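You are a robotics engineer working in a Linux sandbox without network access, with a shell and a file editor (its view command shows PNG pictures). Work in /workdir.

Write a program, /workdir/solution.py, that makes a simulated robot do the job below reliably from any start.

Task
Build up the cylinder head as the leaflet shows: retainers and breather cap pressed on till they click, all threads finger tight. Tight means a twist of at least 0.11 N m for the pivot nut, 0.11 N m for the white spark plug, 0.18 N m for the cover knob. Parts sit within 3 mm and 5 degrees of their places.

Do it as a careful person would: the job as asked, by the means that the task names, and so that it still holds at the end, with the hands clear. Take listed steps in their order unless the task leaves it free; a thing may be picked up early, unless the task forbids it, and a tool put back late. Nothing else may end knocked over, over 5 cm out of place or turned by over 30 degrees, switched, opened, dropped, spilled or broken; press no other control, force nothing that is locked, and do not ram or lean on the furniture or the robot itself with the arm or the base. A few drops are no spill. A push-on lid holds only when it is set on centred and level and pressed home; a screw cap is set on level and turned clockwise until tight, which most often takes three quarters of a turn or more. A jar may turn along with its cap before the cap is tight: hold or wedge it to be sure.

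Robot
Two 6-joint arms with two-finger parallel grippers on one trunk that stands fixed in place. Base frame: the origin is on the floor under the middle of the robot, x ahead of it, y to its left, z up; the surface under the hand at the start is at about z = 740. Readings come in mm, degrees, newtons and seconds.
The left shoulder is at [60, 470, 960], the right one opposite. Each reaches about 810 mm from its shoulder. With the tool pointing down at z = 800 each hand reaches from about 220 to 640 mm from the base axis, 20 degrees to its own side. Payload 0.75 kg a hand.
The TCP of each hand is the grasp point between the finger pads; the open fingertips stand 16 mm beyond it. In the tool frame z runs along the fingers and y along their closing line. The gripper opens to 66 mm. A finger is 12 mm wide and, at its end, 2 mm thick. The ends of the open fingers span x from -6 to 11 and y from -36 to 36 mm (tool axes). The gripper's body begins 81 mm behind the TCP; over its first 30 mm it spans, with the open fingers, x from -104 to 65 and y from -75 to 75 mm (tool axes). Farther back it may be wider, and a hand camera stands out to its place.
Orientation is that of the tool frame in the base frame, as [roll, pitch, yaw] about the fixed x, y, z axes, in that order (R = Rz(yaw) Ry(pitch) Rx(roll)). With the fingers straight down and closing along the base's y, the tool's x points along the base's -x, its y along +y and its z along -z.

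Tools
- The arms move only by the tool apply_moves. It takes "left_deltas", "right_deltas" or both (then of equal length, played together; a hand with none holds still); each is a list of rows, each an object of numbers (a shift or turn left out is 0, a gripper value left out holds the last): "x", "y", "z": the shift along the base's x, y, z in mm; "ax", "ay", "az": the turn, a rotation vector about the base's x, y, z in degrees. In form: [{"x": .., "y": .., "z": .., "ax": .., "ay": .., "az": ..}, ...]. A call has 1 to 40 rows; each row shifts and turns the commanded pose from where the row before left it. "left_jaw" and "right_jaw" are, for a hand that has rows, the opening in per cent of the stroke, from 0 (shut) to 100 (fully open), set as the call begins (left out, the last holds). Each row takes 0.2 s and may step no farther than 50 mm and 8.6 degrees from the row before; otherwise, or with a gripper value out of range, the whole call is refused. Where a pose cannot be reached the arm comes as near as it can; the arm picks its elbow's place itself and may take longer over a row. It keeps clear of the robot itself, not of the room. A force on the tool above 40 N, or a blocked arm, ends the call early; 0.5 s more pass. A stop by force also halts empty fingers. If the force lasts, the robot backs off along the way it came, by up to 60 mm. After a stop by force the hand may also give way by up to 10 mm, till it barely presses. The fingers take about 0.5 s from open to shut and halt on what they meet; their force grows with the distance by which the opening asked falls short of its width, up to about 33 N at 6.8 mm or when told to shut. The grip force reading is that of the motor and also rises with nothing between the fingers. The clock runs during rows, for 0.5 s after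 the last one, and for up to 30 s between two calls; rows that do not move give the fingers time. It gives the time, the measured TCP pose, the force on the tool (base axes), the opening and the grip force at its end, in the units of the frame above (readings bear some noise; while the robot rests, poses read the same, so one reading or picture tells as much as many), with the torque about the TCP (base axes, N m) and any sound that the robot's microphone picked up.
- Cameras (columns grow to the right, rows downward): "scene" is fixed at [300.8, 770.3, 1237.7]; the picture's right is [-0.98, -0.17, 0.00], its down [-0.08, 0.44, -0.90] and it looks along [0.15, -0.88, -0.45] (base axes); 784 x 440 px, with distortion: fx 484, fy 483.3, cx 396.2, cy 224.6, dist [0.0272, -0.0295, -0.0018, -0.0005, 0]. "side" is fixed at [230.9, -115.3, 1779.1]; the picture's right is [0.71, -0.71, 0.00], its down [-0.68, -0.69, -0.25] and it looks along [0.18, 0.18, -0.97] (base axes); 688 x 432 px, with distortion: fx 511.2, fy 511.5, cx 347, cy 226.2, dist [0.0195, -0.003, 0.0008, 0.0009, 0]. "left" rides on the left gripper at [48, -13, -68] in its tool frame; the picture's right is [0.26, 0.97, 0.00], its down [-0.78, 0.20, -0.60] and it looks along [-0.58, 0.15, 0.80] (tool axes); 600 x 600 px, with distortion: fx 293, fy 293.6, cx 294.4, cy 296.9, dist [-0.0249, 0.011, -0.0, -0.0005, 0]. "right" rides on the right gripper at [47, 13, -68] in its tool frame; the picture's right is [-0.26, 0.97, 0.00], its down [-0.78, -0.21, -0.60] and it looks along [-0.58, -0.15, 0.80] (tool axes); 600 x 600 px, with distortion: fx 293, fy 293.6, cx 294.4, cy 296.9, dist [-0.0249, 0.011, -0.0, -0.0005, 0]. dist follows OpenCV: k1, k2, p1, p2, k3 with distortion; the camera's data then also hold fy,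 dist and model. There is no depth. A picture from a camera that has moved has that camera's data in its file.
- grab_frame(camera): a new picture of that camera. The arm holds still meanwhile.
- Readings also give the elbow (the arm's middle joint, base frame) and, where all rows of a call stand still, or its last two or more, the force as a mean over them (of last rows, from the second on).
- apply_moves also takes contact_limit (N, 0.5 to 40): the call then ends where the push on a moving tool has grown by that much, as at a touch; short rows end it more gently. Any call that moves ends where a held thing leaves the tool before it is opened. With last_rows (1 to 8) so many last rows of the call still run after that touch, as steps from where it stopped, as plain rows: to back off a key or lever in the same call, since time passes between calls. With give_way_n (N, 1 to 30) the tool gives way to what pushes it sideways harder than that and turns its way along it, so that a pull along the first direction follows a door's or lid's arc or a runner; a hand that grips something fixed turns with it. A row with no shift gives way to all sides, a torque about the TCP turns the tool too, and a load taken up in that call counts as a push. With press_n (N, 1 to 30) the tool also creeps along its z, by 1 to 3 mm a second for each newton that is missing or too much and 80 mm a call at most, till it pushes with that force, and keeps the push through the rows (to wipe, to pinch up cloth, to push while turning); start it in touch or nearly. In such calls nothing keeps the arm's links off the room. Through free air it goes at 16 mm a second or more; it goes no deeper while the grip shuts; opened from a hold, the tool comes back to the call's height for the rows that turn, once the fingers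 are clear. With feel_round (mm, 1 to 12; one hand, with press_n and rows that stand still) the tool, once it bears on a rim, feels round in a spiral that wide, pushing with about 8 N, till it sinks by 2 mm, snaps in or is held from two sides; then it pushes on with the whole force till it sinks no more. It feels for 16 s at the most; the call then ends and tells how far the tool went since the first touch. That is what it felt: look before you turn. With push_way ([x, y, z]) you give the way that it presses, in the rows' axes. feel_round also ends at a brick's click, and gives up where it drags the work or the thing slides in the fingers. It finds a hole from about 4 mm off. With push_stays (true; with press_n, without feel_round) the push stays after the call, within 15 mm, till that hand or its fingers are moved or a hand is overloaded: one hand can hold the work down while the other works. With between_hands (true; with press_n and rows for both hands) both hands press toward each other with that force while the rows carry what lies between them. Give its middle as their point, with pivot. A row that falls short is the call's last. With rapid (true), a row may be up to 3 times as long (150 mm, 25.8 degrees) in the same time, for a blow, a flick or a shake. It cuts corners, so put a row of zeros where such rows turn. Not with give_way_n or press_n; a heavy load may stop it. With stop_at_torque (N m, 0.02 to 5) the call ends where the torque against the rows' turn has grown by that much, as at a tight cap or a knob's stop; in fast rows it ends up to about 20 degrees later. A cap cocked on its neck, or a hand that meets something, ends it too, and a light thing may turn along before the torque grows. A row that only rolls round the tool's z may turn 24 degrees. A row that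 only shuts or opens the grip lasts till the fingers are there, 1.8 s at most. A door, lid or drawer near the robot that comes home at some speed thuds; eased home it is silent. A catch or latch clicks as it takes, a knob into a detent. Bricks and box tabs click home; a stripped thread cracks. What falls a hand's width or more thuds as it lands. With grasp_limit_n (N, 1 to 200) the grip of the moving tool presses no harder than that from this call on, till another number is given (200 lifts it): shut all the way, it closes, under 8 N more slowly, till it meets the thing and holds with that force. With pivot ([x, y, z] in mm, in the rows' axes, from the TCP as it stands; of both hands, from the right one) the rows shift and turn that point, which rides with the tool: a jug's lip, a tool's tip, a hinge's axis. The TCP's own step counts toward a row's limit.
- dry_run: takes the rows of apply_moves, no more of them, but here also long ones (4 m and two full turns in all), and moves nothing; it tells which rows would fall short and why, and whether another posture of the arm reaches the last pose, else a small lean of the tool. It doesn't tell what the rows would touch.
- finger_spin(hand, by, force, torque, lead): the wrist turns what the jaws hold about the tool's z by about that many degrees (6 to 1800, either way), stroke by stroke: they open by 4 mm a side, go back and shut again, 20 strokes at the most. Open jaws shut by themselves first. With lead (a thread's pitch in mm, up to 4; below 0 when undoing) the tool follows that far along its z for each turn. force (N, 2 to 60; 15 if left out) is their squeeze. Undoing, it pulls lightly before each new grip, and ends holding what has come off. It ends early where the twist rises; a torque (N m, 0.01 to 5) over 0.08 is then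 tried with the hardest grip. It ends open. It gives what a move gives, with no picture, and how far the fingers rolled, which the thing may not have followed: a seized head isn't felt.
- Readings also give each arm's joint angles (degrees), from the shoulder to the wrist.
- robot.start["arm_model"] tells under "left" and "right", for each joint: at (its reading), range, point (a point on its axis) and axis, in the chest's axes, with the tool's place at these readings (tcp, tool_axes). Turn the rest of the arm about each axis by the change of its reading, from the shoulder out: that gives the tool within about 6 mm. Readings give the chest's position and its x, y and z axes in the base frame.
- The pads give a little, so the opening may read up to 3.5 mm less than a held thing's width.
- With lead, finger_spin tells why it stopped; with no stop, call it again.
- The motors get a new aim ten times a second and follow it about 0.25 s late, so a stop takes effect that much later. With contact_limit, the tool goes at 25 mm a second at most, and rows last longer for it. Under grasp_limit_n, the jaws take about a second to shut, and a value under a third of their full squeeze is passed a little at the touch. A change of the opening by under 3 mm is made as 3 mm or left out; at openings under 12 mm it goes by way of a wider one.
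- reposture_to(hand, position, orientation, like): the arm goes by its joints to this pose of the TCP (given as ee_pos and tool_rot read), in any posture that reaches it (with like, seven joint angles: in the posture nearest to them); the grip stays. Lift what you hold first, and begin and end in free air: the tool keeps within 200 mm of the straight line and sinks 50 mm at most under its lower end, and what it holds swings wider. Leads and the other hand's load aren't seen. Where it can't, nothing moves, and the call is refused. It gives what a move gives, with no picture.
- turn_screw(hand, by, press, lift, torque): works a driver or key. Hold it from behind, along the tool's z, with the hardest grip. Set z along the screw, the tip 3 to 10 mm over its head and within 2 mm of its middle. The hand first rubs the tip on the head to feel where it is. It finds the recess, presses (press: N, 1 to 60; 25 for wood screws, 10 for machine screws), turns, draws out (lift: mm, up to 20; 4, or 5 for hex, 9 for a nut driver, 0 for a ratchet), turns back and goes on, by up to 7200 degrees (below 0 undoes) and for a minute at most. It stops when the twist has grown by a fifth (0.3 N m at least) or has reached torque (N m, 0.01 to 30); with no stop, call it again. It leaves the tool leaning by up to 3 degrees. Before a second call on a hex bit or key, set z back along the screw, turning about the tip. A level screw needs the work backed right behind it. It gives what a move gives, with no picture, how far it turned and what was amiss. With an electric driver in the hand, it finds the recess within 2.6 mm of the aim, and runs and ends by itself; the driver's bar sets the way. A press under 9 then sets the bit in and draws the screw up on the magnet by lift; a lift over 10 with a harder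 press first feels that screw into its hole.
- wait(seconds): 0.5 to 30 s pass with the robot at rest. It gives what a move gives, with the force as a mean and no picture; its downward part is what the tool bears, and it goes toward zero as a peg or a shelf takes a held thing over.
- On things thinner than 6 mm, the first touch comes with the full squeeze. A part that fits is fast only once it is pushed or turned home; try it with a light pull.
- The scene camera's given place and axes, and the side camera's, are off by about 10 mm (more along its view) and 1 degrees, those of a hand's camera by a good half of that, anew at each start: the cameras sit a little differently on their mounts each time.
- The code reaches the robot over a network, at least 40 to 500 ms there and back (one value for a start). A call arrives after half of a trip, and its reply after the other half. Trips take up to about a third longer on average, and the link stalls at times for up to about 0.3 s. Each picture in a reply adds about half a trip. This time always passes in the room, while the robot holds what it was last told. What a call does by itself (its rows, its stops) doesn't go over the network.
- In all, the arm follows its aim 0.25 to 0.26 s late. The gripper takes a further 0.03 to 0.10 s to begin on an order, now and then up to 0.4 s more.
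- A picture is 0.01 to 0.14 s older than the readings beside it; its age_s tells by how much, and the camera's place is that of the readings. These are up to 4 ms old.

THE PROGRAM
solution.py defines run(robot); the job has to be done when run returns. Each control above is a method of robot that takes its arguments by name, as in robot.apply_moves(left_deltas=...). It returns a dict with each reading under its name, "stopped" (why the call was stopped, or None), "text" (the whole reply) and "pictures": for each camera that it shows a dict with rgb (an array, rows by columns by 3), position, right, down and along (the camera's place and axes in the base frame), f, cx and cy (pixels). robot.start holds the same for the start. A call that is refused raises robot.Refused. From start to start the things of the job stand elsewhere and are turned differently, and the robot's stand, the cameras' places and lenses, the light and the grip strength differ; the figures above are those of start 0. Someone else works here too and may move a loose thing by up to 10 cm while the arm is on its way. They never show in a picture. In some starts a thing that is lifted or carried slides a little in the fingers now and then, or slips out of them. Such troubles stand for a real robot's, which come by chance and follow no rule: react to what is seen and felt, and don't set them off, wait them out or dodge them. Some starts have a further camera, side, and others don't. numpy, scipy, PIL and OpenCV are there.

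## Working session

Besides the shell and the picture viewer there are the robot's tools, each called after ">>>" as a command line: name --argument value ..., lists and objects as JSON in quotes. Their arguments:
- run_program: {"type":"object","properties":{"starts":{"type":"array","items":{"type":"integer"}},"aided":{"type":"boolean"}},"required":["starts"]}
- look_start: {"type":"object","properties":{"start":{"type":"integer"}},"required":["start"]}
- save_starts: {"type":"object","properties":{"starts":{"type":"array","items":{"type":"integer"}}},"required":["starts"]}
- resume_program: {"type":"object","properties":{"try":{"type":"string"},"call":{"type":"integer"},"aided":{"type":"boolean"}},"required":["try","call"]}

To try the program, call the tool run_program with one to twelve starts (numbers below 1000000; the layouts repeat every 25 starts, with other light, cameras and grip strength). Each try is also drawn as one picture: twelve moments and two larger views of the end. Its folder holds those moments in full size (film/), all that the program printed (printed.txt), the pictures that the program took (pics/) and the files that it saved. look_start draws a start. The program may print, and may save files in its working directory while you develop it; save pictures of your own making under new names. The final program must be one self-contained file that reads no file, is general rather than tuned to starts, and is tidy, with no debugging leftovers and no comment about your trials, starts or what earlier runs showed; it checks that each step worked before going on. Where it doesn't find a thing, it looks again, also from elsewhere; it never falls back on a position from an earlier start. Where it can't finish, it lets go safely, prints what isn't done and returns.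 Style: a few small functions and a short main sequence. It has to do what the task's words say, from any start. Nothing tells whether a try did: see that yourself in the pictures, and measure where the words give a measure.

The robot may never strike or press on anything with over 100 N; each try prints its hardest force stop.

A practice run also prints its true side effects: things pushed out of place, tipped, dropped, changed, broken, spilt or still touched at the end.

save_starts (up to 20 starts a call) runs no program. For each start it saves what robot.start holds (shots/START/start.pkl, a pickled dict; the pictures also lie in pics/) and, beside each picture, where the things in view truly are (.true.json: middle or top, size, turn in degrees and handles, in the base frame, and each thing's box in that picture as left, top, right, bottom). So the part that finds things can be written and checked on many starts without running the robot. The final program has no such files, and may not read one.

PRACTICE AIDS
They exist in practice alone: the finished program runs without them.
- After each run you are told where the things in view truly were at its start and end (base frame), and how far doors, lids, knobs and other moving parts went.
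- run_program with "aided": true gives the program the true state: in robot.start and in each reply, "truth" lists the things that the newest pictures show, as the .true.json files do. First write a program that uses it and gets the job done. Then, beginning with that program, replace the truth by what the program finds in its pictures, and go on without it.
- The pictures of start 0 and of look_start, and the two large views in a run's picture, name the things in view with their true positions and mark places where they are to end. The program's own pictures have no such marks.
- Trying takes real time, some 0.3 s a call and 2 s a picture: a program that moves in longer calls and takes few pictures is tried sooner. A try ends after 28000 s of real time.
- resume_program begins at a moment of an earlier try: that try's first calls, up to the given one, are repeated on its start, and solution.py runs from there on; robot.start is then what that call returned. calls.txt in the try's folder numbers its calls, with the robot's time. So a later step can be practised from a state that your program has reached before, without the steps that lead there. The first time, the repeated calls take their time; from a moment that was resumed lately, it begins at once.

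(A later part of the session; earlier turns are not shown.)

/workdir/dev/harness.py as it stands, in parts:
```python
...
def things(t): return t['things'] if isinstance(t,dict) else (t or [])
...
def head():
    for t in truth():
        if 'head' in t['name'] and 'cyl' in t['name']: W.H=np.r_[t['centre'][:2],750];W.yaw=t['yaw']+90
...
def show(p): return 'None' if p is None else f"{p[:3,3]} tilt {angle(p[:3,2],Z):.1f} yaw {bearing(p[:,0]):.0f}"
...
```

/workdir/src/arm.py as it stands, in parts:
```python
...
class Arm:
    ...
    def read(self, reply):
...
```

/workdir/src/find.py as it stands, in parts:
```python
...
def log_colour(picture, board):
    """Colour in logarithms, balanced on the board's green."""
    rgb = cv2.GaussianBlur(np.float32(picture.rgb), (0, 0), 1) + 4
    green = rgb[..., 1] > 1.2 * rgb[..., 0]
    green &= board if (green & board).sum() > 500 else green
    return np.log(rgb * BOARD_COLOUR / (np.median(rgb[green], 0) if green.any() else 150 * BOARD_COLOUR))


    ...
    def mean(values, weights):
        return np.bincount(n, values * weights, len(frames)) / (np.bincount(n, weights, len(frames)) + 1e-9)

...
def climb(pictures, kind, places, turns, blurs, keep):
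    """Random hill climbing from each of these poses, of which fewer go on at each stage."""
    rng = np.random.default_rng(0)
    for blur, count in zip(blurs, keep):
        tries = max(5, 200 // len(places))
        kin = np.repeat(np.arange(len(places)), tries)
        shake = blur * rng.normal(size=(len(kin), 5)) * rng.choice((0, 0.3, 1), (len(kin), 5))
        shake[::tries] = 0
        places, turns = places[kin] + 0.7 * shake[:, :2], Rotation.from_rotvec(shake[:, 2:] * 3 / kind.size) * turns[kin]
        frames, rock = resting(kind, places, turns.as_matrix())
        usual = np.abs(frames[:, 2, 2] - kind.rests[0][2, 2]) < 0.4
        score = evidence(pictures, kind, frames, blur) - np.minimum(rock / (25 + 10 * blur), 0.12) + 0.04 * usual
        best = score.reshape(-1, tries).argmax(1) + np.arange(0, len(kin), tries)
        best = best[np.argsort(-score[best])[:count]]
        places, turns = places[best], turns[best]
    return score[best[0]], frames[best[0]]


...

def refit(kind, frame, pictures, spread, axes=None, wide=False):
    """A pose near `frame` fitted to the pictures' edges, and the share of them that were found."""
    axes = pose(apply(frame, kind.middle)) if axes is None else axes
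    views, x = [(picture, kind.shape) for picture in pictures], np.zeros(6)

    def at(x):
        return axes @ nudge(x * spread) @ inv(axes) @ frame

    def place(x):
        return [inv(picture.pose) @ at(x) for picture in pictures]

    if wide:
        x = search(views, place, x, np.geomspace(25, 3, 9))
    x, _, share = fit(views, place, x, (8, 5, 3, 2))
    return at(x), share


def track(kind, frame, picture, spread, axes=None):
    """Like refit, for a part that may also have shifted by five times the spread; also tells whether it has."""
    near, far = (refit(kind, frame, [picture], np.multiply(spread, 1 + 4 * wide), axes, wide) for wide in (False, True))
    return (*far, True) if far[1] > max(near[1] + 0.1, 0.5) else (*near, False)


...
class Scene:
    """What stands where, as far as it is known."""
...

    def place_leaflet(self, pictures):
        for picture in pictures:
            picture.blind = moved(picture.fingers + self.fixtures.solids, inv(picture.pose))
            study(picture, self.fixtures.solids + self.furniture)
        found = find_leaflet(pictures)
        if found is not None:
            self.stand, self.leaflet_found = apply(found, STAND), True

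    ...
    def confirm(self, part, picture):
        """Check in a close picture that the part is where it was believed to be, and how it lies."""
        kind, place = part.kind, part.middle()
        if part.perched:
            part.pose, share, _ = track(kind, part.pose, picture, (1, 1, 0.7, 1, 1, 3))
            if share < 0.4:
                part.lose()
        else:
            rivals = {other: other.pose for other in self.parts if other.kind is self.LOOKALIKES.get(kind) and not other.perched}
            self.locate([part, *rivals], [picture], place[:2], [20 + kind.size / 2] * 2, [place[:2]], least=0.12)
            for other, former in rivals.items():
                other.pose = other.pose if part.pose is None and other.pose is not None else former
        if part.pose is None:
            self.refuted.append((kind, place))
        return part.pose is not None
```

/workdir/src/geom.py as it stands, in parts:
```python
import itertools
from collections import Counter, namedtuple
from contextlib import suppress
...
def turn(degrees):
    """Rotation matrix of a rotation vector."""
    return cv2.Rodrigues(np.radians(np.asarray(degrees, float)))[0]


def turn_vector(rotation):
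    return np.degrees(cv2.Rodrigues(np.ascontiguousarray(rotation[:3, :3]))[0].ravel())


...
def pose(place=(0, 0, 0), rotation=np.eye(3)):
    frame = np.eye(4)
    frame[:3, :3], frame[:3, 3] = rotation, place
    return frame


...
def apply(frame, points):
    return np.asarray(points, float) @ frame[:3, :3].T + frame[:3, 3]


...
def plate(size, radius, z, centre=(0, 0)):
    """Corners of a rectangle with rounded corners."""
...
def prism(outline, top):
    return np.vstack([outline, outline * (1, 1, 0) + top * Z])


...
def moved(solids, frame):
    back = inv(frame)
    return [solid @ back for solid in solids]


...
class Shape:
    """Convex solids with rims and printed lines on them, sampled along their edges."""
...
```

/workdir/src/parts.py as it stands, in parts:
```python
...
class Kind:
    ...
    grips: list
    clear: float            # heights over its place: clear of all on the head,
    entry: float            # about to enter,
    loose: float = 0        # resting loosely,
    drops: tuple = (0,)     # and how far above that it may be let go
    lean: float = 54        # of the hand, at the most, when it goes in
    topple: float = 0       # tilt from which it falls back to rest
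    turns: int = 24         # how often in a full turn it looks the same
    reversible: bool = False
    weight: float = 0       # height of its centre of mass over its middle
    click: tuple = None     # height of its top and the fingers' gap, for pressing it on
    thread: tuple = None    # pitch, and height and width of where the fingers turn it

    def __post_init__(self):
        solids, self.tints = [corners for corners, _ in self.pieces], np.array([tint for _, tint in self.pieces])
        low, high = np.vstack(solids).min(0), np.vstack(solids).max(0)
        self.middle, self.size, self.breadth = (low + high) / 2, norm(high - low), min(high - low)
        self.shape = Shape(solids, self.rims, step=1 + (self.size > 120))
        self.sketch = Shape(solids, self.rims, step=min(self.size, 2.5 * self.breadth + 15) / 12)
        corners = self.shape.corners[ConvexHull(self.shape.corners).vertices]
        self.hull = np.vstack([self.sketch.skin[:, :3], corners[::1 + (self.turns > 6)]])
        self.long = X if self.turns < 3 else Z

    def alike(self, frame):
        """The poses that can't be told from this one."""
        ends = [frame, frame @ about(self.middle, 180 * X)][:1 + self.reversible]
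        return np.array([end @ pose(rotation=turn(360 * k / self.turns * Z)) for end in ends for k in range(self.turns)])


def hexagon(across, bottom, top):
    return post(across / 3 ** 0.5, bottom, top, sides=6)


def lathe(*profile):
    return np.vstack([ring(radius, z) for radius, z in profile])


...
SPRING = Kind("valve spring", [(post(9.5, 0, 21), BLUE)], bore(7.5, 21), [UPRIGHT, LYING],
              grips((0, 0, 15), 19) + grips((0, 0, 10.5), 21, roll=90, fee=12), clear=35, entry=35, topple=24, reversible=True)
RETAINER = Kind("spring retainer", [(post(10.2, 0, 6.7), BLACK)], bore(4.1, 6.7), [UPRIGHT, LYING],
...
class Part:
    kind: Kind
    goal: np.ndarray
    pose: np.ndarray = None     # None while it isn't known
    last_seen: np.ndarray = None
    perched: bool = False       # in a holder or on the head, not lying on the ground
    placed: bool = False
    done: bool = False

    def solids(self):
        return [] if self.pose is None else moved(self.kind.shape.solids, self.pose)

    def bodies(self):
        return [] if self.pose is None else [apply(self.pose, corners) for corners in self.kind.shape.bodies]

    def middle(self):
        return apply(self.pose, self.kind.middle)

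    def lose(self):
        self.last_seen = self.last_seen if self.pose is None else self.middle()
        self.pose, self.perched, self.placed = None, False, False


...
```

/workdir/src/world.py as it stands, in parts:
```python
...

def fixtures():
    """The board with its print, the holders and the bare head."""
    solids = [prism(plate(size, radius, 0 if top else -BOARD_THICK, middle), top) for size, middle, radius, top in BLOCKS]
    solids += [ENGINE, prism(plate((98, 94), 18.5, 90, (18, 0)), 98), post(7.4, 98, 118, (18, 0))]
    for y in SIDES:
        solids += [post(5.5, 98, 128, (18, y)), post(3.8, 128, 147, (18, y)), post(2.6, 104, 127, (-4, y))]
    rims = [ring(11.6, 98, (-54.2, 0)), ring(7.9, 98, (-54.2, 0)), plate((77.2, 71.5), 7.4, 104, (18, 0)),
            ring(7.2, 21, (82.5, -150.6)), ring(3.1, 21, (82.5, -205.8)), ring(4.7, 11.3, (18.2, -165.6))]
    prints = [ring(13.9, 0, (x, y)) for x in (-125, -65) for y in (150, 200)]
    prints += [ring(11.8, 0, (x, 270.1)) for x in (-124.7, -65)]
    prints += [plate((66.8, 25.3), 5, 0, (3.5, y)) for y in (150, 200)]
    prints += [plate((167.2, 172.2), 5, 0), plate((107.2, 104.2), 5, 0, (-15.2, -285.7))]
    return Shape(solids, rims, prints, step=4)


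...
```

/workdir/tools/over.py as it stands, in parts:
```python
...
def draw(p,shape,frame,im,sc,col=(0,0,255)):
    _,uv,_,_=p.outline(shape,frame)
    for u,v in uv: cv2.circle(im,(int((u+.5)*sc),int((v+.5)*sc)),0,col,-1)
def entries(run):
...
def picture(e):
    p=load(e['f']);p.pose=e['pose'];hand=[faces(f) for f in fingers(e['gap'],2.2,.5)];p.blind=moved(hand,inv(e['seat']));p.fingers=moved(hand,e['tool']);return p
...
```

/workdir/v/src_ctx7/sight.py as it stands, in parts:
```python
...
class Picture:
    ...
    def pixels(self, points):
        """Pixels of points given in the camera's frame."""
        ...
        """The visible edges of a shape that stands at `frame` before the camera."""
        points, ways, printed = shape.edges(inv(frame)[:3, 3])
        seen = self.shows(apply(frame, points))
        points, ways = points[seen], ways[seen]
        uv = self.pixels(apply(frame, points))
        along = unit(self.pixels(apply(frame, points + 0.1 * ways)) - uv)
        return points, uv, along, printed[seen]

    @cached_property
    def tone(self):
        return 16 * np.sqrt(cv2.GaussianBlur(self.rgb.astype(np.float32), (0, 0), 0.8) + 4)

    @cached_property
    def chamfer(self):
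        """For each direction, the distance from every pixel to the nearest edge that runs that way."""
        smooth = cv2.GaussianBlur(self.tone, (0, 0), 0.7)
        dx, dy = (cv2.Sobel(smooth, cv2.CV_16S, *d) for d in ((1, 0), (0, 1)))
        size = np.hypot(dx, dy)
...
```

```bash
cd /workdir; cat runs/022_start34/log.txt | cut -c1-200 | head -80; sed -n 105,150p runs/022_start26/calls.txt | cut -c1-150
```

```text
24 survey
24     spring [-147.   130.9   -0.7] tilt 0.0 yaw 171 0.52
24     spring [109.3 125.6  -0.3] tilt 0.0 yaw -9 0.48
24     retainer [-110.3   11.3    7.1] tilt 180.0 yaw -7 0.53
24     retainer [-80.7 210.8   0.1] tilt 0.0 yaw 152 0.39
24     arm [-62.3 152.3  -0.7] tilt 0.0 yaw -111 0.56
24     arm [  4.5 137.6  -0.4] tilt 0.0 yaw 101 0.47
24     nut [ 81.2 261.9   0.4] tilt 0.0 yaw -171 0.51
24     nut [-134.6  340.9    0.4] tilt 0.0 yaw 125 0.44
24     plug [  51.1 -256.6    9.8] tilt 88.4 yaw 177 0.37
24     gasket [ -75.4 -165.5    9. ] tilt 0.0 yaw 180 0.44
24     cover [ -33.6 -304.2   -0.9] tilt 0.0 yaw -103 0.43
24     knob [ 154.1 -121.6  -11. ] tilt 78.3 yaw 83 0.15
24     cap [114.3 -89.9   7.8] tilt 91.6 yaw -119 0.39
24 == spring#0 placed=False t=50 real=136 cpu=45
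24  plan spring right cost 5 lean 18 w 19 gap 31 final True tilt 18
26  confirm [-141.8  138.9    6.2] tilt 42.7 yaw 53 0.53 |true [-147.  131.   11.] err [0.9 2.3 2.9] yaw 88 tilt 0
26  plan spring right cost 8 lean -18 w 19 gap 31 final True tilt 25
28   near 0.82 miss [-0.7  5.2  6.2] |true [-147.  131.   11.] err [2.2 3.8 2.8] yaw 88 tilt 0
30   near 0.77 miss [-1.   0.6 -0.1] |true [-147.  131.   11.] err [2.1 3.5 2.7] yaw 88 tilt 0
32   near 0.69 miss [-1.1  0.1 -3.4] |true [-147.  131.   11.] err [2.1 2.5 2.4] yaw 88 tilt 0
34   near 0.64 miss [-1.1 -0.3 -1.1] |true [-147.  131.   11.] err [2.1 2.4 1.8] yaw 88 tilt 0
37   gauge 0.79  [-139.4  137.6   40.4] tilt 38.9 yaw 48 dhold [-1.2 -0.1 -1.6] [-0.2  4.4 -0. ] gap 18.4 |true [-146.  130.   49.] err [ 1.9  2.9 -0.4] yaw 89 tilt 2
39   gauge 0.70  [ -4.   21.4 150. ] tilt 5.2 yaw 164 dhold [-0.8  0.2 -1. ] [-0.2 -1.  -0.3] gap 18.4 |true [ -2.  21. 161.] err [-1.1  0.1 -0.5] yaw -160 tilt 39
41   gauge 0.68  [ -2.7  20.7 128.1] tilt 3.4 yaw 165 dhold [-0.3  0.5 -0.9] [ 0.2  2.6 -0.4] gap 18.2 |true [ -1.  21. 140.] err [-2.3 -0.1 -1.5] yaw -162 tilt 48
43   gauge 0.68  [ -3.4  19.9 128.1] tilt 1.7 yaw 165 dhold [-0.4  0.3 -1.7] [-0.3  3.2 -0.8] gap 18.2 |true [ -1.  20. 140.] err [-2.7 -0.2 -1.4] yaw -161 tilt 45
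45   gauge 0.68 SLID [  1.1  19.5 130.3] tilt 4.2 yaw 158 dhold [ 0. -0.  0.] [0. 0. 0.] gap 18.2 |true [ -2.  20. 144.] err [ 3.4 -1.3 -3.2] yaw -160 tilt 45
47   gauge 0.68  [ -6.4  23.1 132.1] tilt 1.4 yaw 167 dhold [ 0.1 -0.2 -0. ] [0.9 0.6 1.9] gap 18.2 |true [-10.  24. 146.] err [ 3.6 -0.7 -3.4] yaw -152 tilt 47
49   gauge 0.71  [ -6.5  22.  130.3] tilt 1.8 yaw 163 dhold [ 0.1 -0.2 -0.8] [-0.6 -0.3  0.1] gap 18.2 |true [-10.  22. 145.] err [ 3.7 -0.2 -4.3] yaw -154 tilt 46
51   gauge 0.75  [ -4.7  19.9 130.7] tilt 1.8 yaw 167 dhold [ 0.1 -0.1 -1.5] [0.8 0.1 1.6] gap 18.2 |true [ -8.  20. 146.] err [ 3.4  0.2 -4.9] yaw -152 tilt 46
53   gauge 0.74  [ -5.6  22.7 121.2] tilt 2.1 yaw 167 dhold [ 0.1 -0.2  0.4] [0.6 0.4 1.3] gap 18.2 |true [ -9.  23. 135.] err [ 3.5  0.  -3.3] yaw -151 tilt 46
55   gauge 0.77  [ -4.8  22.6 110.9] tilt 1.3 yaw 165 dhold [-0.2  0.2  0.4] [ 0.5  0.6 -0. ] gap 17.9 |true [ -9.  23. 125.] err [ 4.3 -0.2 -3.6] yaw -146 tilt 45
55   caught [-13.2  24.2 128.2] roll -111.6 F [-2.1, -1.7, 16.5] T [-0.33, -0.06, -0.06] gap 17.9  
57   gauge 0.72  [ -5.1  23.4 130.5] tilt 2.0 yaw 166 dhold [-0.   0.1 -0.5] [ 0.5 -0.   0.5] gap 17.9 |true [ -9.  24. 146.] err [ 4.2 -0.4 -5. ] yaw -145 tilt 45
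59   gauge 0.76  [ -4.3  20.8 129.8] tilt 0.5 yaw 165 dhold [-0.1  0.1  1. ] [0.5 0.4 0.2] gap 17.9 |true [ -8.  21. 144.] err [ 3.7 -0.1 -3.7] yaw -146 tilt 45
61   gauge 0.76  [ -3.9  20.5 132.5] tilt 0.2 yaw 164 dhold [-0.1  0.1  1.3] [0.4 0.4 0.1] gap 17.9 |true [ -8.  21. 146.] err [ 4.1 -0.5 -3. ] yaw -147 tilt 46
63   gauge 0.74  [ -5.3  21.8 119.7] tilt 1.4 yaw 165 dhold [-0.2  0.2 -1. ] [0.9 0.6 0.7] gap 17.9 |true [ -9.  23. 136.] err [ 3.8 -1.  -5.8] yaw -146 tilt 45
65   gauge 0.74  [ -4.8  22.9 109.5] tilt 0.4 yaw 164 dhold [-0.1  0.2 -1.2] [0.5 0.1 0. ] gap 17.9 |true [ -9.  23. 126.] err [ 4.2 -0.  -6. ] yaw -147 tilt 45
65   caught [-13.3  24.3 128.3] roll -110.1 F [0.9, 4.0, 16.0] T [-0.35, -0.01, -0.08] gap 17.9  
67   gauge 0.76  [ -4.3  24.  135. ] tilt 1.0 yaw 165 dhold [ 0.   0.1 -1.4] [ 0.5 -0.3  0.4] gap 17.9 |true [ -8.  24. 151.] err [ 3.9 -0.  -5.5] yaw -146 tilt 45
69   gauge 0.74  [ -2.9  18.8 135.9] tilt 1.6 yaw 165 dhold [-0.1  0.1 -0.8] [0.7 0.3 0.7] gap 17.9 |true [ -7.  20. 151.] err [ 4.2 -0.9 -4.6] yaw -146 tilt 46
71   gauge 0.73  [ -3.2  20.9 133.7] tilt 1.2 yaw 164 dhold [-0.1  0.1  1. ] [0.7 0.6 0.6] gap 17.9 |true [ -7.  22. 148.] err [ 3.8 -0.9 -3.8] yaw -147 tilt 45
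73   gauge 0.78  [ -2.1  21.  129.3] tilt 1.6 yaw 164 dhold [-0.1  0.1 -0.5] [0.8 0.2 0.7] gap 17.9 |true [ -6.  22. 145.] err [ 4.  -0.7 -5.2] yaw -146 tilt 45
75   gauge 0.78  [ -3.1  20.4 127.5] tilt 0.4 yaw 165 dhold [-0.1  0.1 -0.8] [0.4 0.2 0.4] gap 17.9 |true [ -7.  21. 143.] err [ 3.8 -0.5 -5. ] yaw -146 tilt 46
77   gauge 0.72  [ -3.9  19.4 129.9] tilt 0.8 yaw 165 dhold [-0.1  0.1  0. ] [0.6 0.2 0.5] gap 17.9 |true [ -8.  20. 145.] err [ 4.1 -0.4 -4.6] yaw -146 tilt 46
79   gauge 0.76  [ -2.4  22.  132. ] tilt 0.5 yaw 165 dhold [-0.1  0.1 -0.2] [0.5 0.2 0.3] gap 17.9 |true [ -6.  22. 147.] err [ 3.5 -0.  -4.5] yaw -147 tilt 46
81   gauge 0.68  [ -2.4  23.5 127.1] tilt 0.5 yaw 164 dhold [-0.   0.2 -0.6] [ 0.5 -0.1  0.1] gap 17.9 |true [ -6.  24. 143.] err [ 3.5 -0.5 -5.4] yaw -147 tilt 46
81   caught [-11.1  24.8 145.2] roll -110.2 F [2.7, 3.4, 6.8] T [-0.1, 0.08, 0.09] gap 17.9  
83   gauge 0.79 SLID [-10.2  24.5 137.9] tilt 5.0 yaw 159 dhold [0. 0. 0.] [0. 0. 0.] gap 17.9 |true [ -7.  25. 150.] err [-2.4 -0.8 -1.6] yaw -147 tilt 46
85   gauge 0.79  [ -8.5  20.7 130.3] tilt 0.2 yaw 165 dhold [-0.  -0.  -0.2] [-0.2  0.1 -0.2] gap 17.9 |true [ -6.  22. 143.] err [-2.5 -1.3 -2.2] yaw -143 tilt 51
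87   gauge 0.77  [ -5.5  21.2 131.5] tilt 0.9 yaw 166 dhold [-0.   0.  -0.6] [0.2 0.2 0.3] gap 17.9 |true [ -4.  22. 145.] err [-1.7 -0.8 -3. ] yaw -144 tilt 52
89   gauge 0.74  [ -5.7  19.3 132.2] tilt 0.8 yaw 164 dhold [ 0.   0.  -0.4] [ 0.2 -0.1  0.1] gap 17.9 |true [ -4.  20. 145.] err [-1.8 -0.7 -2.3] yaw -145 tilt 52
91   gauge 0.72  [ -6.   21.2 134.4] tilt 1.2 yaw 165 dhold [ 0.  -0.  -0.4] [0.3 0.3 0.3] gap 17.9 |true [ -4.  22. 147.] err [-2.2 -0.7 -2.2] yaw -144 tilt 52
93   gauge 0.75  [ -7.4  23.5 132.7] tilt 1.3 yaw 165 dhold [ 0.1  0.  -0.1] [-0.1 -0.3 -0.2] gap 17.9 |true [ -5.  24. 145.] err [-2.3 -0.8 -1.8] yaw -143 tilt 51
95   gauge 0.77  [ -4.7  20.4 133. ] tilt 0.6 yaw 165 dhold [ 0.1  0.  -0.4] [-0.1 -0.3 -0.3] gap 17.9 |true [ -3.  21. 146.] err [-1.8 -0.7 -2.5] yaw -144 tilt 52
97   gauge 0.76  [ -2.4  21.9 125.6] tilt 0.3 yaw 165 dhold [ 0.2  0.  -0.5] [ 0.3 -0.5 -0.1] gap 17.9 |true [  0.  23. 139.] err [-2.4 -1.1 -2.9] yaw -144 tilt 52
97   caught [ -5.3  23.  140.8] roll -111.8 F [-3.8, -6.1, 3.0] T [-0.08, -0.06, 0.06] gap 17.9  
99   gauge 0.81  [ -2.1  22.3 135. ] tilt 0.4 yaw 165 dhold [0.2 0.  0.4] [ 0.1 -0.4 -0. ] gap 17.9 |true [  0.  23. 147.] err [-2.1 -0.6 -1.5] yaw -143 tilt 52
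101   gauge 0.75  [ -6.2  21.  129.2] tilt 3.4 yaw 165 dhold [ 1.1 -0.  -0.5] [ 0.7 -2.6  0.1] gap 17.9 |true [ -3.  22. 142.] err [-2.6 -0.8 -2.3] yaw -143 tilt 51
103   gauge 0.79  [ -3.2  22.2 129.1] tilt 2.2 yaw 165 dhold [ 0.1 -0.   0.6] [ 0.2 -0.1  0.2] gap 17.9 |true [ -2.  23. 141.] err [-1.6 -0.7 -1.4] yaw -144 tilt 54
105   gauge 0.70  [ -5.3  23.1 128.3] tilt 0.9 yaw 166 dhold [ 0.  -0.1 -0.2] [0.1 0.1 0.3] gap 17.9 |true [ -3.  24. 141.] err [-2.5 -1.  -2.2] yaw -143 tilt 52
107   gauge 0.79  [ -4.6  20.4 130.6] tilt 0.7 yaw 165 dhold [ 0.2  0.  -0.4] [ 0.2 -0.2  0.1] gap 17.9 |true [ -3.  21. 144.] err [-1.7 -0.6 -2.9] yaw -144 tilt 52
109   gauge 0.77  [ -4.4  21.1 132.2] tilt 0.6 yaw 165 dhold [ 0.2  0.1 -0.3] [-0.  -0.5 -0.3] gap 17.9 |true [ -2.  22. 145.] err [-2.5 -1.  -2.3] yaw -144 tilt 52
111   gauge 0.80  [ -2.2  23.5 125.5] tilt 1.0 yaw 166 dhold [ 0.1  0.  -0.2] [ 0.3 -0.2  0.1] gap 17.9 |true [  0.  24. 138.] err [-2.4 -0.6 -2. ] yaw -144 tilt 53
111   caught [ -5.4  24.5 140.3] roll -111.6 F [-3.6, -6.7, 2.8] T [-0.11, 0.06, 0.02] gap 17.9  
113   gauge 0.75  [ -2.5  23.7 134.8] tilt 1.0 yaw 165 dhold [0.1 0.1 0.2] [-0.2 -0.3 -0.3] gap 17.9 |true [ -1.  24. 147.] err [-1.7 -0.4 -1.7] yaw -143 tilt 52
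115   gauge 0.81  [ -4.4  19.1 134.3] tilt 0.8 yaw 165 dhold [ 0.2  0.1 -0.3] [ 0.  -0.3 -0.1] gap 17.9 |true [ -2.  20. 147.] err [-2.5 -0.8 -2.2] yaw -143 tilt 52
117   gauge 0.77  [ -3.9  19.2 133.9] tilt 0.8 yaw 164 dhold [ 0.2  0.1 -0.1] [ 0.1 -0.3 -0.2] gap 17.9 |true [ -2.  20. 147.] err [-2.  -0.7 -2.6] yaw -144 tilt 52
119   gauge 0.73  [ -4.9  18.9 129.6] tilt 1.1 yaw 165 dhold [ 0.1  0.1 -0.6] [-0.  -0.4 -0.2] gap 17.9 |true [ -3.  20. 143.] err [-1.9 -0.9 -2.9] yaw -143 tilt 52
121   gauge 0.71  [ -4.   21.6 134. ] tilt 1.3 yaw 165 dhold [ 0.1 -0.  -0. ] [0.3 0.  0.3] gap 17.9 |true [ -2.  22. 147.] err [-2.1 -0.2 -2.5] yaw -143 tilt 52
123   gauge 0.78  [ -8.   22.3 132.3] tilt 0.9 yaw 165 dhold [ 0.  -0.  -0.2] [0.3 0.4 0.4] gap 17.9 |true [ -6.  23. 145.] err [-2.  -0.6 -2.2] yaw -143 tilt 51
125   gauge 0.72  [ -6.7  21.4 132.4] tilt 2.8 yaw 165 dhold [ 0.8  0.  -0.6] [ 0.9 -1.6  0.7] gap 17.9 |true [ -4.  22. 146.] err [-2.2 -0.5 -3.1] yaw -143 tilt 50
127   gauge 0.74  [ -2.4  21.2 126. ] tilt 0.7 yaw 164 dhold [ 0.1  0.  -0.4] [-0.2 -0.2 -0.2] gap 17.9 |true [  0.  22. 139.] err [-2.4 -0.7 -2.5] yaw -143 tilt 51
127   caught [ -5.3  22.6 141.1] roll -112.0 F [-6.6, -10.3, 4.0] T [0.03, -0.07, 0.13] gap 17.9  
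129   gauge 0.72  [ -3.1  21.9 129.9] tilt 1.0 yaw 165 dhold [0.1 0.  0.1] [ 0.1 -0.1  0.1] gap 17.9 |true [ -1.  23. 142.] err [-2.  -0.9 -1.6] yaw -143 tilt 51
131   gauge 0.75  [ -2.5  21.3 131.5] tilt 0.8 yaw 164 dhold [0.1 0.  0.8] [-0.1 -0.2 -0.3] gap 17.9 |true [  0.  22. 143.] err [-2.5 -0.6 -1. ] yaw -143 tilt 51
133   gauge 0.76  [ -2.9  19.6 131.8] tilt 1.7 yaw 165 dhold [ 0.1 -0.   0.1] [ 0.  -0.  -0.1] gap 17.9 |true [ -1.  21. 144.] err [-1.9 -1.1 -1.8] yaw -142 tilt 51
135   gauge 0.86  [ -2.5  21.2 133.6] tilt 1.1 yaw 164 dhold [0.2 0.  0.3] [-0.1 -0.3 -0.2] gap 17.9 |true [  0.  22. 146.] err [-2.4 -0.6 -1.9] yaw -143 tilt 52
137   gauge 0.76  [ -2.9  20.3 127.7] tilt 1.7 yaw 164 dhold [0.1 0.1 0.4] [-0.4 -0.4 -0.6] gap 17.9 |true [ -1.  22. 140.] err [-1.9 -1.4 -1.8] yaw -142 tilt 51
139   gauge 0.75  [ -2.6  21.3 131.2] tilt 2.2 yaw 165 dhold [0.2 0.  0.8] [ 0.1 -0.3 -0.2] gap 17.9 |true [  0.  23. 143.] err [-2.5 -1.3 -1.3] yaw -142 tilt 52
105 170.9 s apply_moves
106 171.0 s grab_frame
107 173.1 s apply_moves
108 174.5 s apply_moves
109 174.6 s grab_frame
110 183.1 s apply_moves
111 183.2 s grab_frame
112 185.1 s apply_moves
113 185.1 s grab_frame
114 185.4 s grab_frame
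115 186.7 s apply_moves
116 186.8 s grab_frame
117 188.2 s apply_moves
118 188.3 s grab_frame
119 200.1 s apply_moves
120 202.9 s apply_moves
121 211.7 s apply_moves
122 214.9 s apply_moves
123 225.7 s apply_moves
124 228.5 s apply_moves
125 237.3 s apply_moves
126 240.5 s apply_moves
127 240.6 s grab_frame
128 242.0 s apply_moves
129 242.1 s grab_frame
130 243.5 s apply_moves
131 243.6 s grab_frame
132 245.0 s apply_moves
133 245.1 s grab_frame
134 246.6 s apply_moves
135 246.6 s grab_frame
136 248.1 s apply_moves
137 258.9 s apply_moves
138 261.7 s apply_moves
139 270.5 s apply_moves
140 273.7 s apply_moves
141 286.5 s apply_moves
142 289.3 s apply_moves
143 298.2 s apply_moves
144 301.4 s apply_moves
145 301.5 s grab_frame
146 312.1 s apply_moves
147 318.5 s apply_moves
148 319.9 s apply_moves
149 325.5 s apply_moves
150 325.6 s grab_frame
```

```bash
cd /workdir; python3 tools/over.py 022_start34 200 2 4 26n 26 28n 34 37n 39n 41n 41
```

```text
(no output)
```

View /workdir/v/a.png

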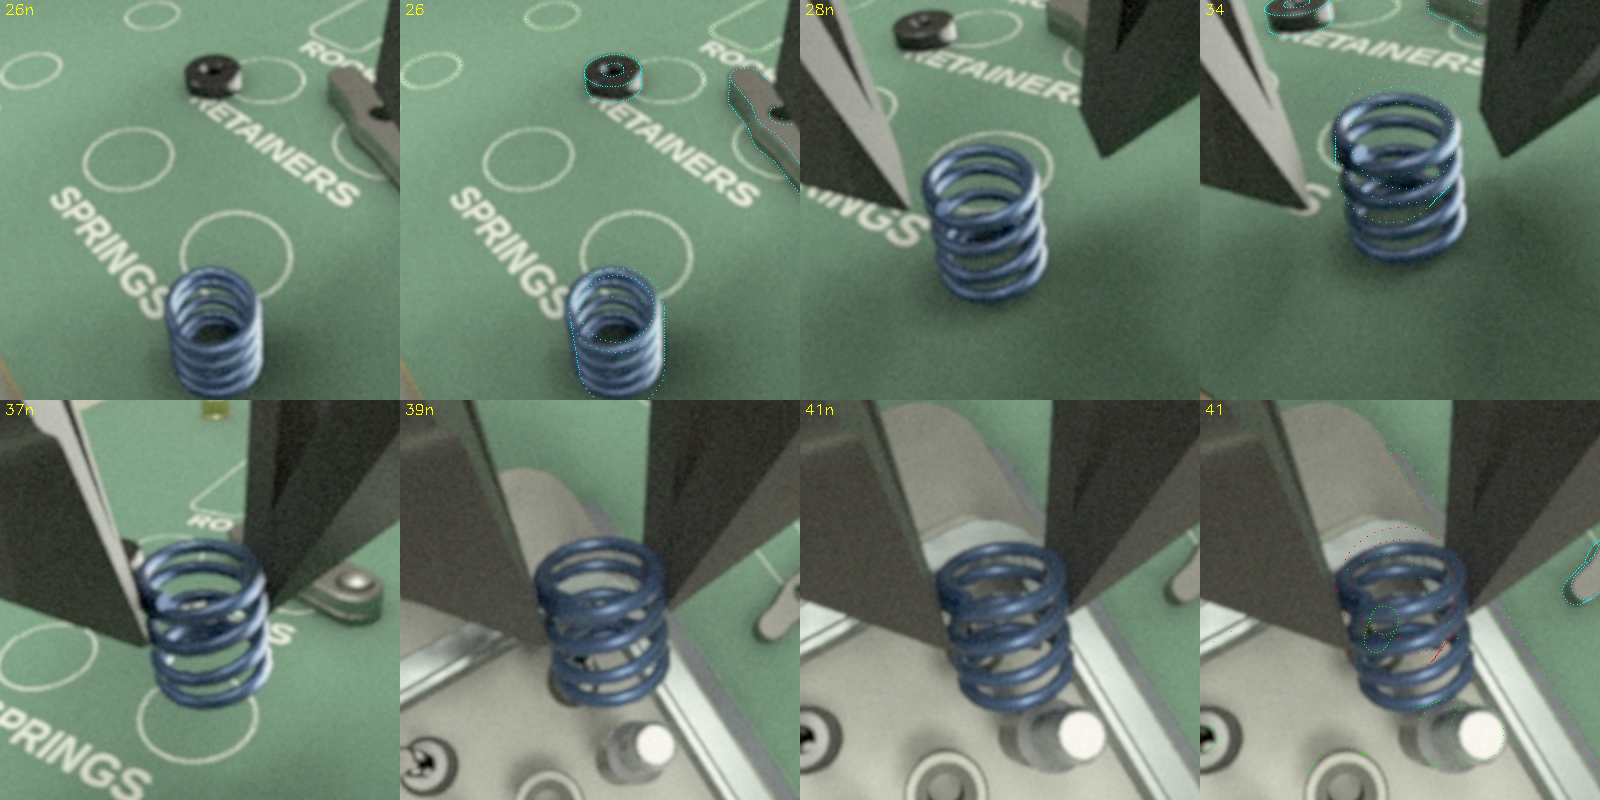

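```bash
cd /workdir; cp -r src v/src_ctx8; python3 - <<'E'
import re
def sub(f,a,b,n=1):
    s=open(f).read();assert s.count(a)>=1,(f,a);open(f,'w').write(s.replace(a,b) if n==0 else s.replace(a,b,n))
g,si,w,p,fi,ar,pl=(f'src/{n}.py' for n in 'geom sight world parts find arm plan'.split())
sub(g,'import itertools\n','import copy\nimport itertools\n')
sub(si,'''    @cached_property
    def tone(self):''','''    def repainted(self, rgb):
        other = copy.copy(self)
        other.__dict__ = {name: value for name, value in vars(self).items() if name not in ("tone", "chamfer")}
        other.rgb = rgb
        return other

    @cached_property
    def tone(self):''')
sub(w,'''def fixtures():
    """The board with its print, the holders and the bare head."""''','''def fixtures(more_solids=(), more_rims=()):
    """The board with its print, the holders and the bare head."""''')
sub(w,'return Shape(solids, rims, prints, step=4)','return Shape([*solids, *more_solids], [*rims, *more_rims], prints, step=4)')
sub(p,'''    reversible: bool = False
''','''    reversible: bool = False
    coiled: bool = False    # only its outline tells its pose
''')
sub(p,'''        self.sketch = Shape(''','''        self.shape.rows[:, 12] *= not self.coiled
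        self.sketch = Shape(''')
sub(p,'topple=24, reversible=True)','topple=24, reversible=True, coiled=True)')
sub(p,'''for end in ends for k in range(self.turns)])
''','''for end in ends for k in range(self.turns)])

    def nearest(self, frame, other):
        """Of the poses that can't be told from this one, that which is turned most like the other."""
        frame = min(self.alike(frame), key=lambda like: norm((like - other)[:3, :3]))
        return frame @ pose(rotation=turn(turn_vector(inv(frame) @ other) * Z * (self.turns > 6)))
''')
sub(p,'''    done: bool = False

    def solids(self):
        return [] if self.pose is None else moved(self.kind.shape.solids, self.pose)

    def bodies(self):
        return [] if self.pose is None else [apply(self.pose, corners) for corners in self.kind.shape.bodies]
''','''    done: bool = False
    fixture: bool = False

    def solids(self):
        return [] if self.pose is None or self.fixture else moved(self.kind.shape.solids, self.pose)

    def bodies(self):
        return [] if self.pose is None or self.fixture else [apply(self.pose, corners) for corners in self.kind.shape.bodies]
''')
sub(fi,'np.minimum(rock / (25 + 10 * blur), 0.12) + 0.04 * usual','np.minimum(rock / (propped + 10 * blur), 3 / propped) + 0.04 * usual')
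sub(fi,'''    rng = np.random.default_rng(0)
    for blur, count''','''    rng, propped = np.random.default_rng(0), 25 if kind.size > 45 else 7
    for blur, count''')
sub(fi,'''def refit(kind,''','''def filled(picture):
    """A picture that shows only the springs, as solid blots."""
    colour, blots = log_colour(picture, False), np.zeros_like(picture.rgb)
    blue = cv2.morphologyEx(np.uint8(colour[..., 2] - colour[..., 1] > 0.2), cv2.MORPH_OPEN, np.ones((2, 2)))
    for outline in cv2.findContours(cv2.morphologyEx(blue, cv2.MORPH_CLOSE, np.ones((9, 9))), cv2.RETR_EXTERNAL, cv2.CHAIN_APPROX_SIMPLE)[0]:
        cv2.fillConvexPoly(blots, cv2.convexHull(outline), (200, 200, 200))
    return picture.repainted(blots)


def refit(kind,''')
sub(fi,'views, x = [(picture, kind.shape) for picture in pictures], np.zeros(6)','views, x = [(filled(picture) if kind.coiled else picture, kind.shape) for picture in pictures], np.zeros(6)')
sub(fi,'''def track(kind, frame, picture, spread, axes=None):
    """Like refit, for a part that may also have shifted by five times the spread; also tells whether it has."""
    near, far = (refit(kind, frame, [picture], np.multiply(spread, 1 + 4 * wide), axes, wide) for wide in (False, True))
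    return (*far, True) if far[1] > max(near[1] + 0.1, 0.5) else (*near, False)
''','''def track(kind, frame, picture, spread, leeway, usual=0.75, axes=None):
    """Like refit; but where less than the usual share is found, the part may have shifted by the leeway. Tells whether it has."""
    near = refit(kind, frame, [picture], spread, axes)
    far = refit(kind, frame, [picture], leeway, axes, wide=True) if near[1] < usual - 0.1 else near
    return (*far, True) if far[1] > max(near[1] + 0.1, 0.5) else (*near, False)
''')
sub(fi,'track(kind, part.pose, picture, (1, 1, 0.7, 1, 1, 3))','track(kind, part.pose, picture, (1, 1, 1, 1, 1, 3), (5, 5, 4, 8, 8, 15))')
sub(fi,'''    def place_leaflet(''','''    def take_in(self, cover):
        """Once the cover is on, the cameras go by it, and what goes into it follows it."""
        self.fixtures, cover.fixture = fixtures(cover.bodies(), [apply(cover.pose, rim) for rim in cover.kind.rims]), True
        for part in self.parts[self.parts.index(cover) + 1:]:
            part.goal = pose((cover.pose @ inv(cover.goal) @ part.goal)[:3, 3])

    def place_leaflet(''')
E
grep -n "propped" src/find.py
cat > tools/g2.py <<'E'
"""spring fit check on logged pictures"""
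import sys; sys.path[:0]=['/workdir/tools']
from over import *
E=entries('022_start34');H=None
for n,e in sorted(E.items()):
    for t in things(e['truth']):
        if 'cyl' in t['name']: H=np.r_[t['centre'][:2],750]
    if not 26<=n<=70 : continue
    p=picture(e);c=[np.array(t['centre'])-H for t in things(e['truth']) if t['name']=='valve spring']
    if n<37:
        c=min(c,key=lambda c:c[0]);f,s=refit(SPRING,pose(c+(1,-1,-10.5)),[p],(1.5,1.5,.5,1,1,3));print(n,show(f),s,apply(f,SPRING.middle)-c)
        if n in(26,28):
            S=Scene(prism(plate((5,5),0,-250,(-900,0)),-120));part=S.parts[0];part.pose=pose(c+(1,-1,-10.5));S.confirm(part,p);print('  confirm',show(part.pose),part.score)
        hold=inv(e['tool'])@pose(c-10.5*Z)
    else:
        f,s=refit(SPRING,e['tool']@hold,[p],(1.2,.25,1.2,.8,2.5,1.5),e['tool']@pose(PAD));m=apply(f,SPRING.middle);c=min(c,key=lambda c:norm(c-m));print(n,show(f),round(s,2),m-c)
E
python3 tools/g2.py
```

```text
176:    rng, propped = np.random.default_rng(0), 25 if kind.size > 45 else 7
185:        score = evidence(pictures, kind, frames, blur) - np.minimum(rock / (propped + 10 * blur), 3 / propped) + 0.04 * usual
26 [-148.   131.8    0.8] tilt 0.6 yaw 1 0.9 [-1.1  0.8  0.3]
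  confirm [-148.   132.     0.4] tilt 0.0 yaw 95 0.5164373331588783
28 [-147.9  131.4    0.5] tilt 0.1 yaw 2 0.7888888888888889 [-0.9  0.3 -0. ]
  confirm [-147.6  131.7    0.1] tilt 0.0 yaw 98 0.5072139163210281
30 [-147.7  131.4    0.4] tilt 0.3 yaw 1 0.8111111111111111 [-0.8  0.4 -0.1]
32 [-147.4  131.8    0.2] tilt 0.3 yaw 0 0.7333333333333333 [-0.3  0.7 -0.3]
34 [-147.1  131.7    0.4] tilt 0.0 yaw -0 0.7 [-0.1  0.7 -0.1]
37 [-146.7  130.1   37.8] tilt 1.2 yaw 0 0.6 [-0.9  0.1 -0.7]
39 [  5.7  18.4 154.8] tilt 37.3 yaw 110 0.62 [ 1.6 -0.7  2.2]
41 [  6.2  19.1 129.3] tilt 43.6 yaw 111 0.76 [ 0.1 -0.2 -3.1]
43 [  7.2  16.9 134.5] tilt 40.8 yaw 109 0.72 [ 1.6 -1.3  2.5]
45 [  5.4  17.2 137.9] tilt 40.4 yaw 111 0.64 [ 0.8 -1.1  1.9]
47 [ -2.3  21.8 139. ] tilt 41.9 yaw 118 0.62 [ 0.9 -0.8  0.8]
49 [ -2.   20.4 138.7] tilt 41.8 yaw 116 0.64 [ 1.2 -0.   1.5]
51 [ -0.1  18.7 139.7] tilt 43.0 yaw 118 0.66 [0.9 0.2 1.3]
53 [ -1.1  21.5 128.4] tilt 42.8 yaw 119 0.67 [1.  0.  1.1]
55 [ -2.4  22.  113.8] tilt 42.2 yaw 120 0.75 [-0.4  0.3 -3.5]
57 [ -1.8  22.7 136. ] tilt 41.6 yaw 120 0.74 [ 0.3 -0.1 -2.2]
59 [ -1.9  20.2 132. ] tilt 41.8 yaw 119 0.76 [-0.8  0.4 -4.2]
61 [ -1.4  19.9 134.4] tilt 42.2 yaw 118 0.75 [-0.4  0.1 -3.8]
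63 [ -2.8  21.3 124.1] tilt 42.6 yaw 119 0.8 [-0.8 -0.4 -4.2]
65 [ -0.8  21.9 118.1] tilt 44.4 yaw 117 0.54 [ 1.   0.3 -0.4]
67 [ -1.6  23.1 140.1] tilt 42.2 yaw 118 0.76 [-0.5  0.4 -3.1]
69 [ -0.5  18.2 140. ] tilt 41.9 yaw 119 0.76 [-0.4 -0.3 -3.2]
```

```bash
cd /workdir; cat >> tools/g2.py <<'E'
ims=[]
for n in (37,41,47,61):
    e=E[n];p=picture(e);f,s=refit(SPRING,e['tool']@hold,[p],(1.2,.25,1.2,.8,2.5,1.5),e['tool']@pose(PAD))
    im=cv2.resize(cv2.addWeighted(p.rgb[:,:,::-1],.8,filled(p).rgb,.3,0),None,fx=3,fy=3);draw(p,SPRING.shape,inv(p.pose)@f,im,3);draw(p,SPRING.shape,inv(p.pose)@e['tool']@hold,im,3,(0,255,0))
    u,v=(p.pixels(apply(inv(p.pose)@f,SPRING.middle))*3).astype(int);ims.append(im[v-190:v+190,u-190:u+190][::-1,::-1])
cv2.imwrite('/workdir/v/a.png',np.hstack(ims))
E
python3 tools/g2.py >/dev/null
```

```text
(no output)
```

View /workdir/v/a.png

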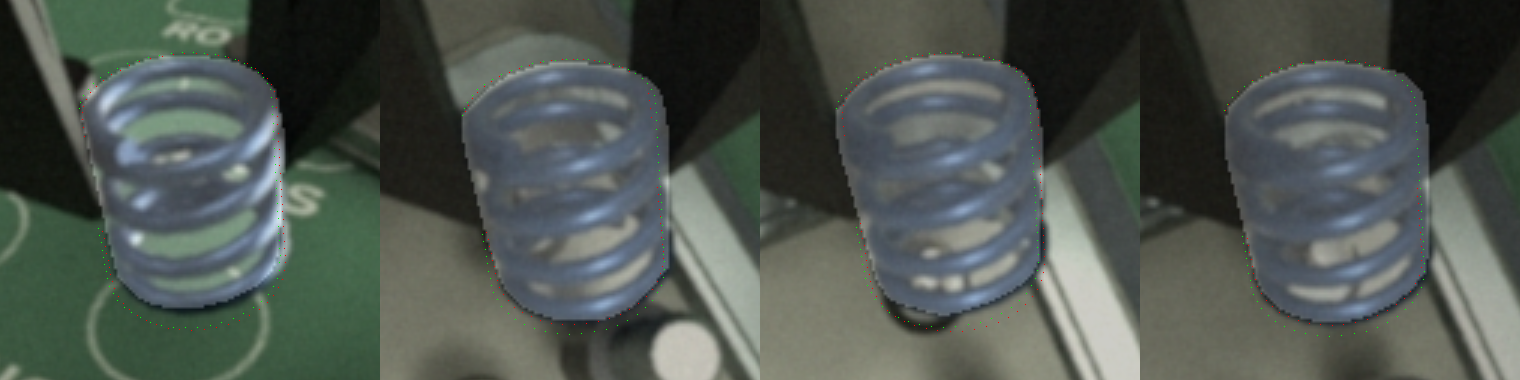

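```bash
cd /workdir; cat > tools/g2.py <<'E'
"""spring fit check on logged pictures"""
import sys; sys.path[:0]=['/workdir/tools']
from over import *
E=entries('022_start34');H=None;D=[]
for n,e in sorted(E.items()):
    for t in things(e['truth']):
        if 'cyl' in t['name']: H=np.r_[t['centre'][:2],750]
    if 26<=n<=70: D.append((n,e,picture(e),[np.array(t['centre'])-H for t in things(e['truth']) if t['name']=='valve spring']))
for r,b,h,c in [(9.5,0,21,1),(9.5,.6,20.6,1),(9.3,.6,20.6,1),(9.5,.8,20.4,1.3),(9.3,1,20.5,1.3)]:
    K=Kind('s',[(lathe((r-c,b),(r,b+c),(r,h-c),(r-c,h)),BLUE)],[],[UPRIGHT],[],0,0,coiled=True);o=[]
    for n,e,p,cs in D:
        if n<37:
            cc=min(cs,key=lambda c:c[0]);f,s=refit(K,pose(cc+(1,-1,-10.8)),[p],(1.5,1.5,.5,1,1,3));hold=inv(e['tool'])@pose(cc-10.8*Z)
        else:
            f,s=refit(K,e['tool']@hold,[p],(1.2,.25,1.2,.8,2.5,1.5),e['tool']@pose(PAD))
        m=apply(f,10.8*Z);cc=min(cs,key=lambda c:norm(c-m));o.append([*(m-cc),s*10])
    o=np.array(o);print(r,b,h,c,o[:5].mean(0),o[:5].std(0),o[5:].mean(0),o[5:].std(0))
E
python3 tools/g2.py
```

```text
9.5 0 21 1 [-0.3  1.   0.6 10. ] [0.4 0.1 0.2 0. ] [-0.   0.   0.4  8.1] [0.4 0.5 0.8 0.3]
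9.5 0.6 20.6 1 [-0.8  0.5  1.1  9.8] [0.2 0.2 0.2 0.3] [ 0.3 -0.1  2.3  9.5] [0.4 0.4 0.7 0.4]
9.3 0.6 20.6 1 [-1.3  0.1  1.6  9.6] [0.1 0.3 0.2 0.3] [ 0.4 -0.3  3.1  8.8] [0.5 0.5 0.7 0.4]
9.5 0.8 20.4 1.3 [-0.9  0.3  0.9  8.1] [0.1 0.2 0.2 0.4] [ 0.4 -0.4  3.6  9.4] [0.6 0.5 0.7 0.5]
9.3 1 20.5 1.3 [-1.4 -0.1  0.9  7.5] [0.  0.2 0.1 0.1] [ 0.6 -0.5  4.5  9. ] [0.8 0.5 0.8 0.7]
```

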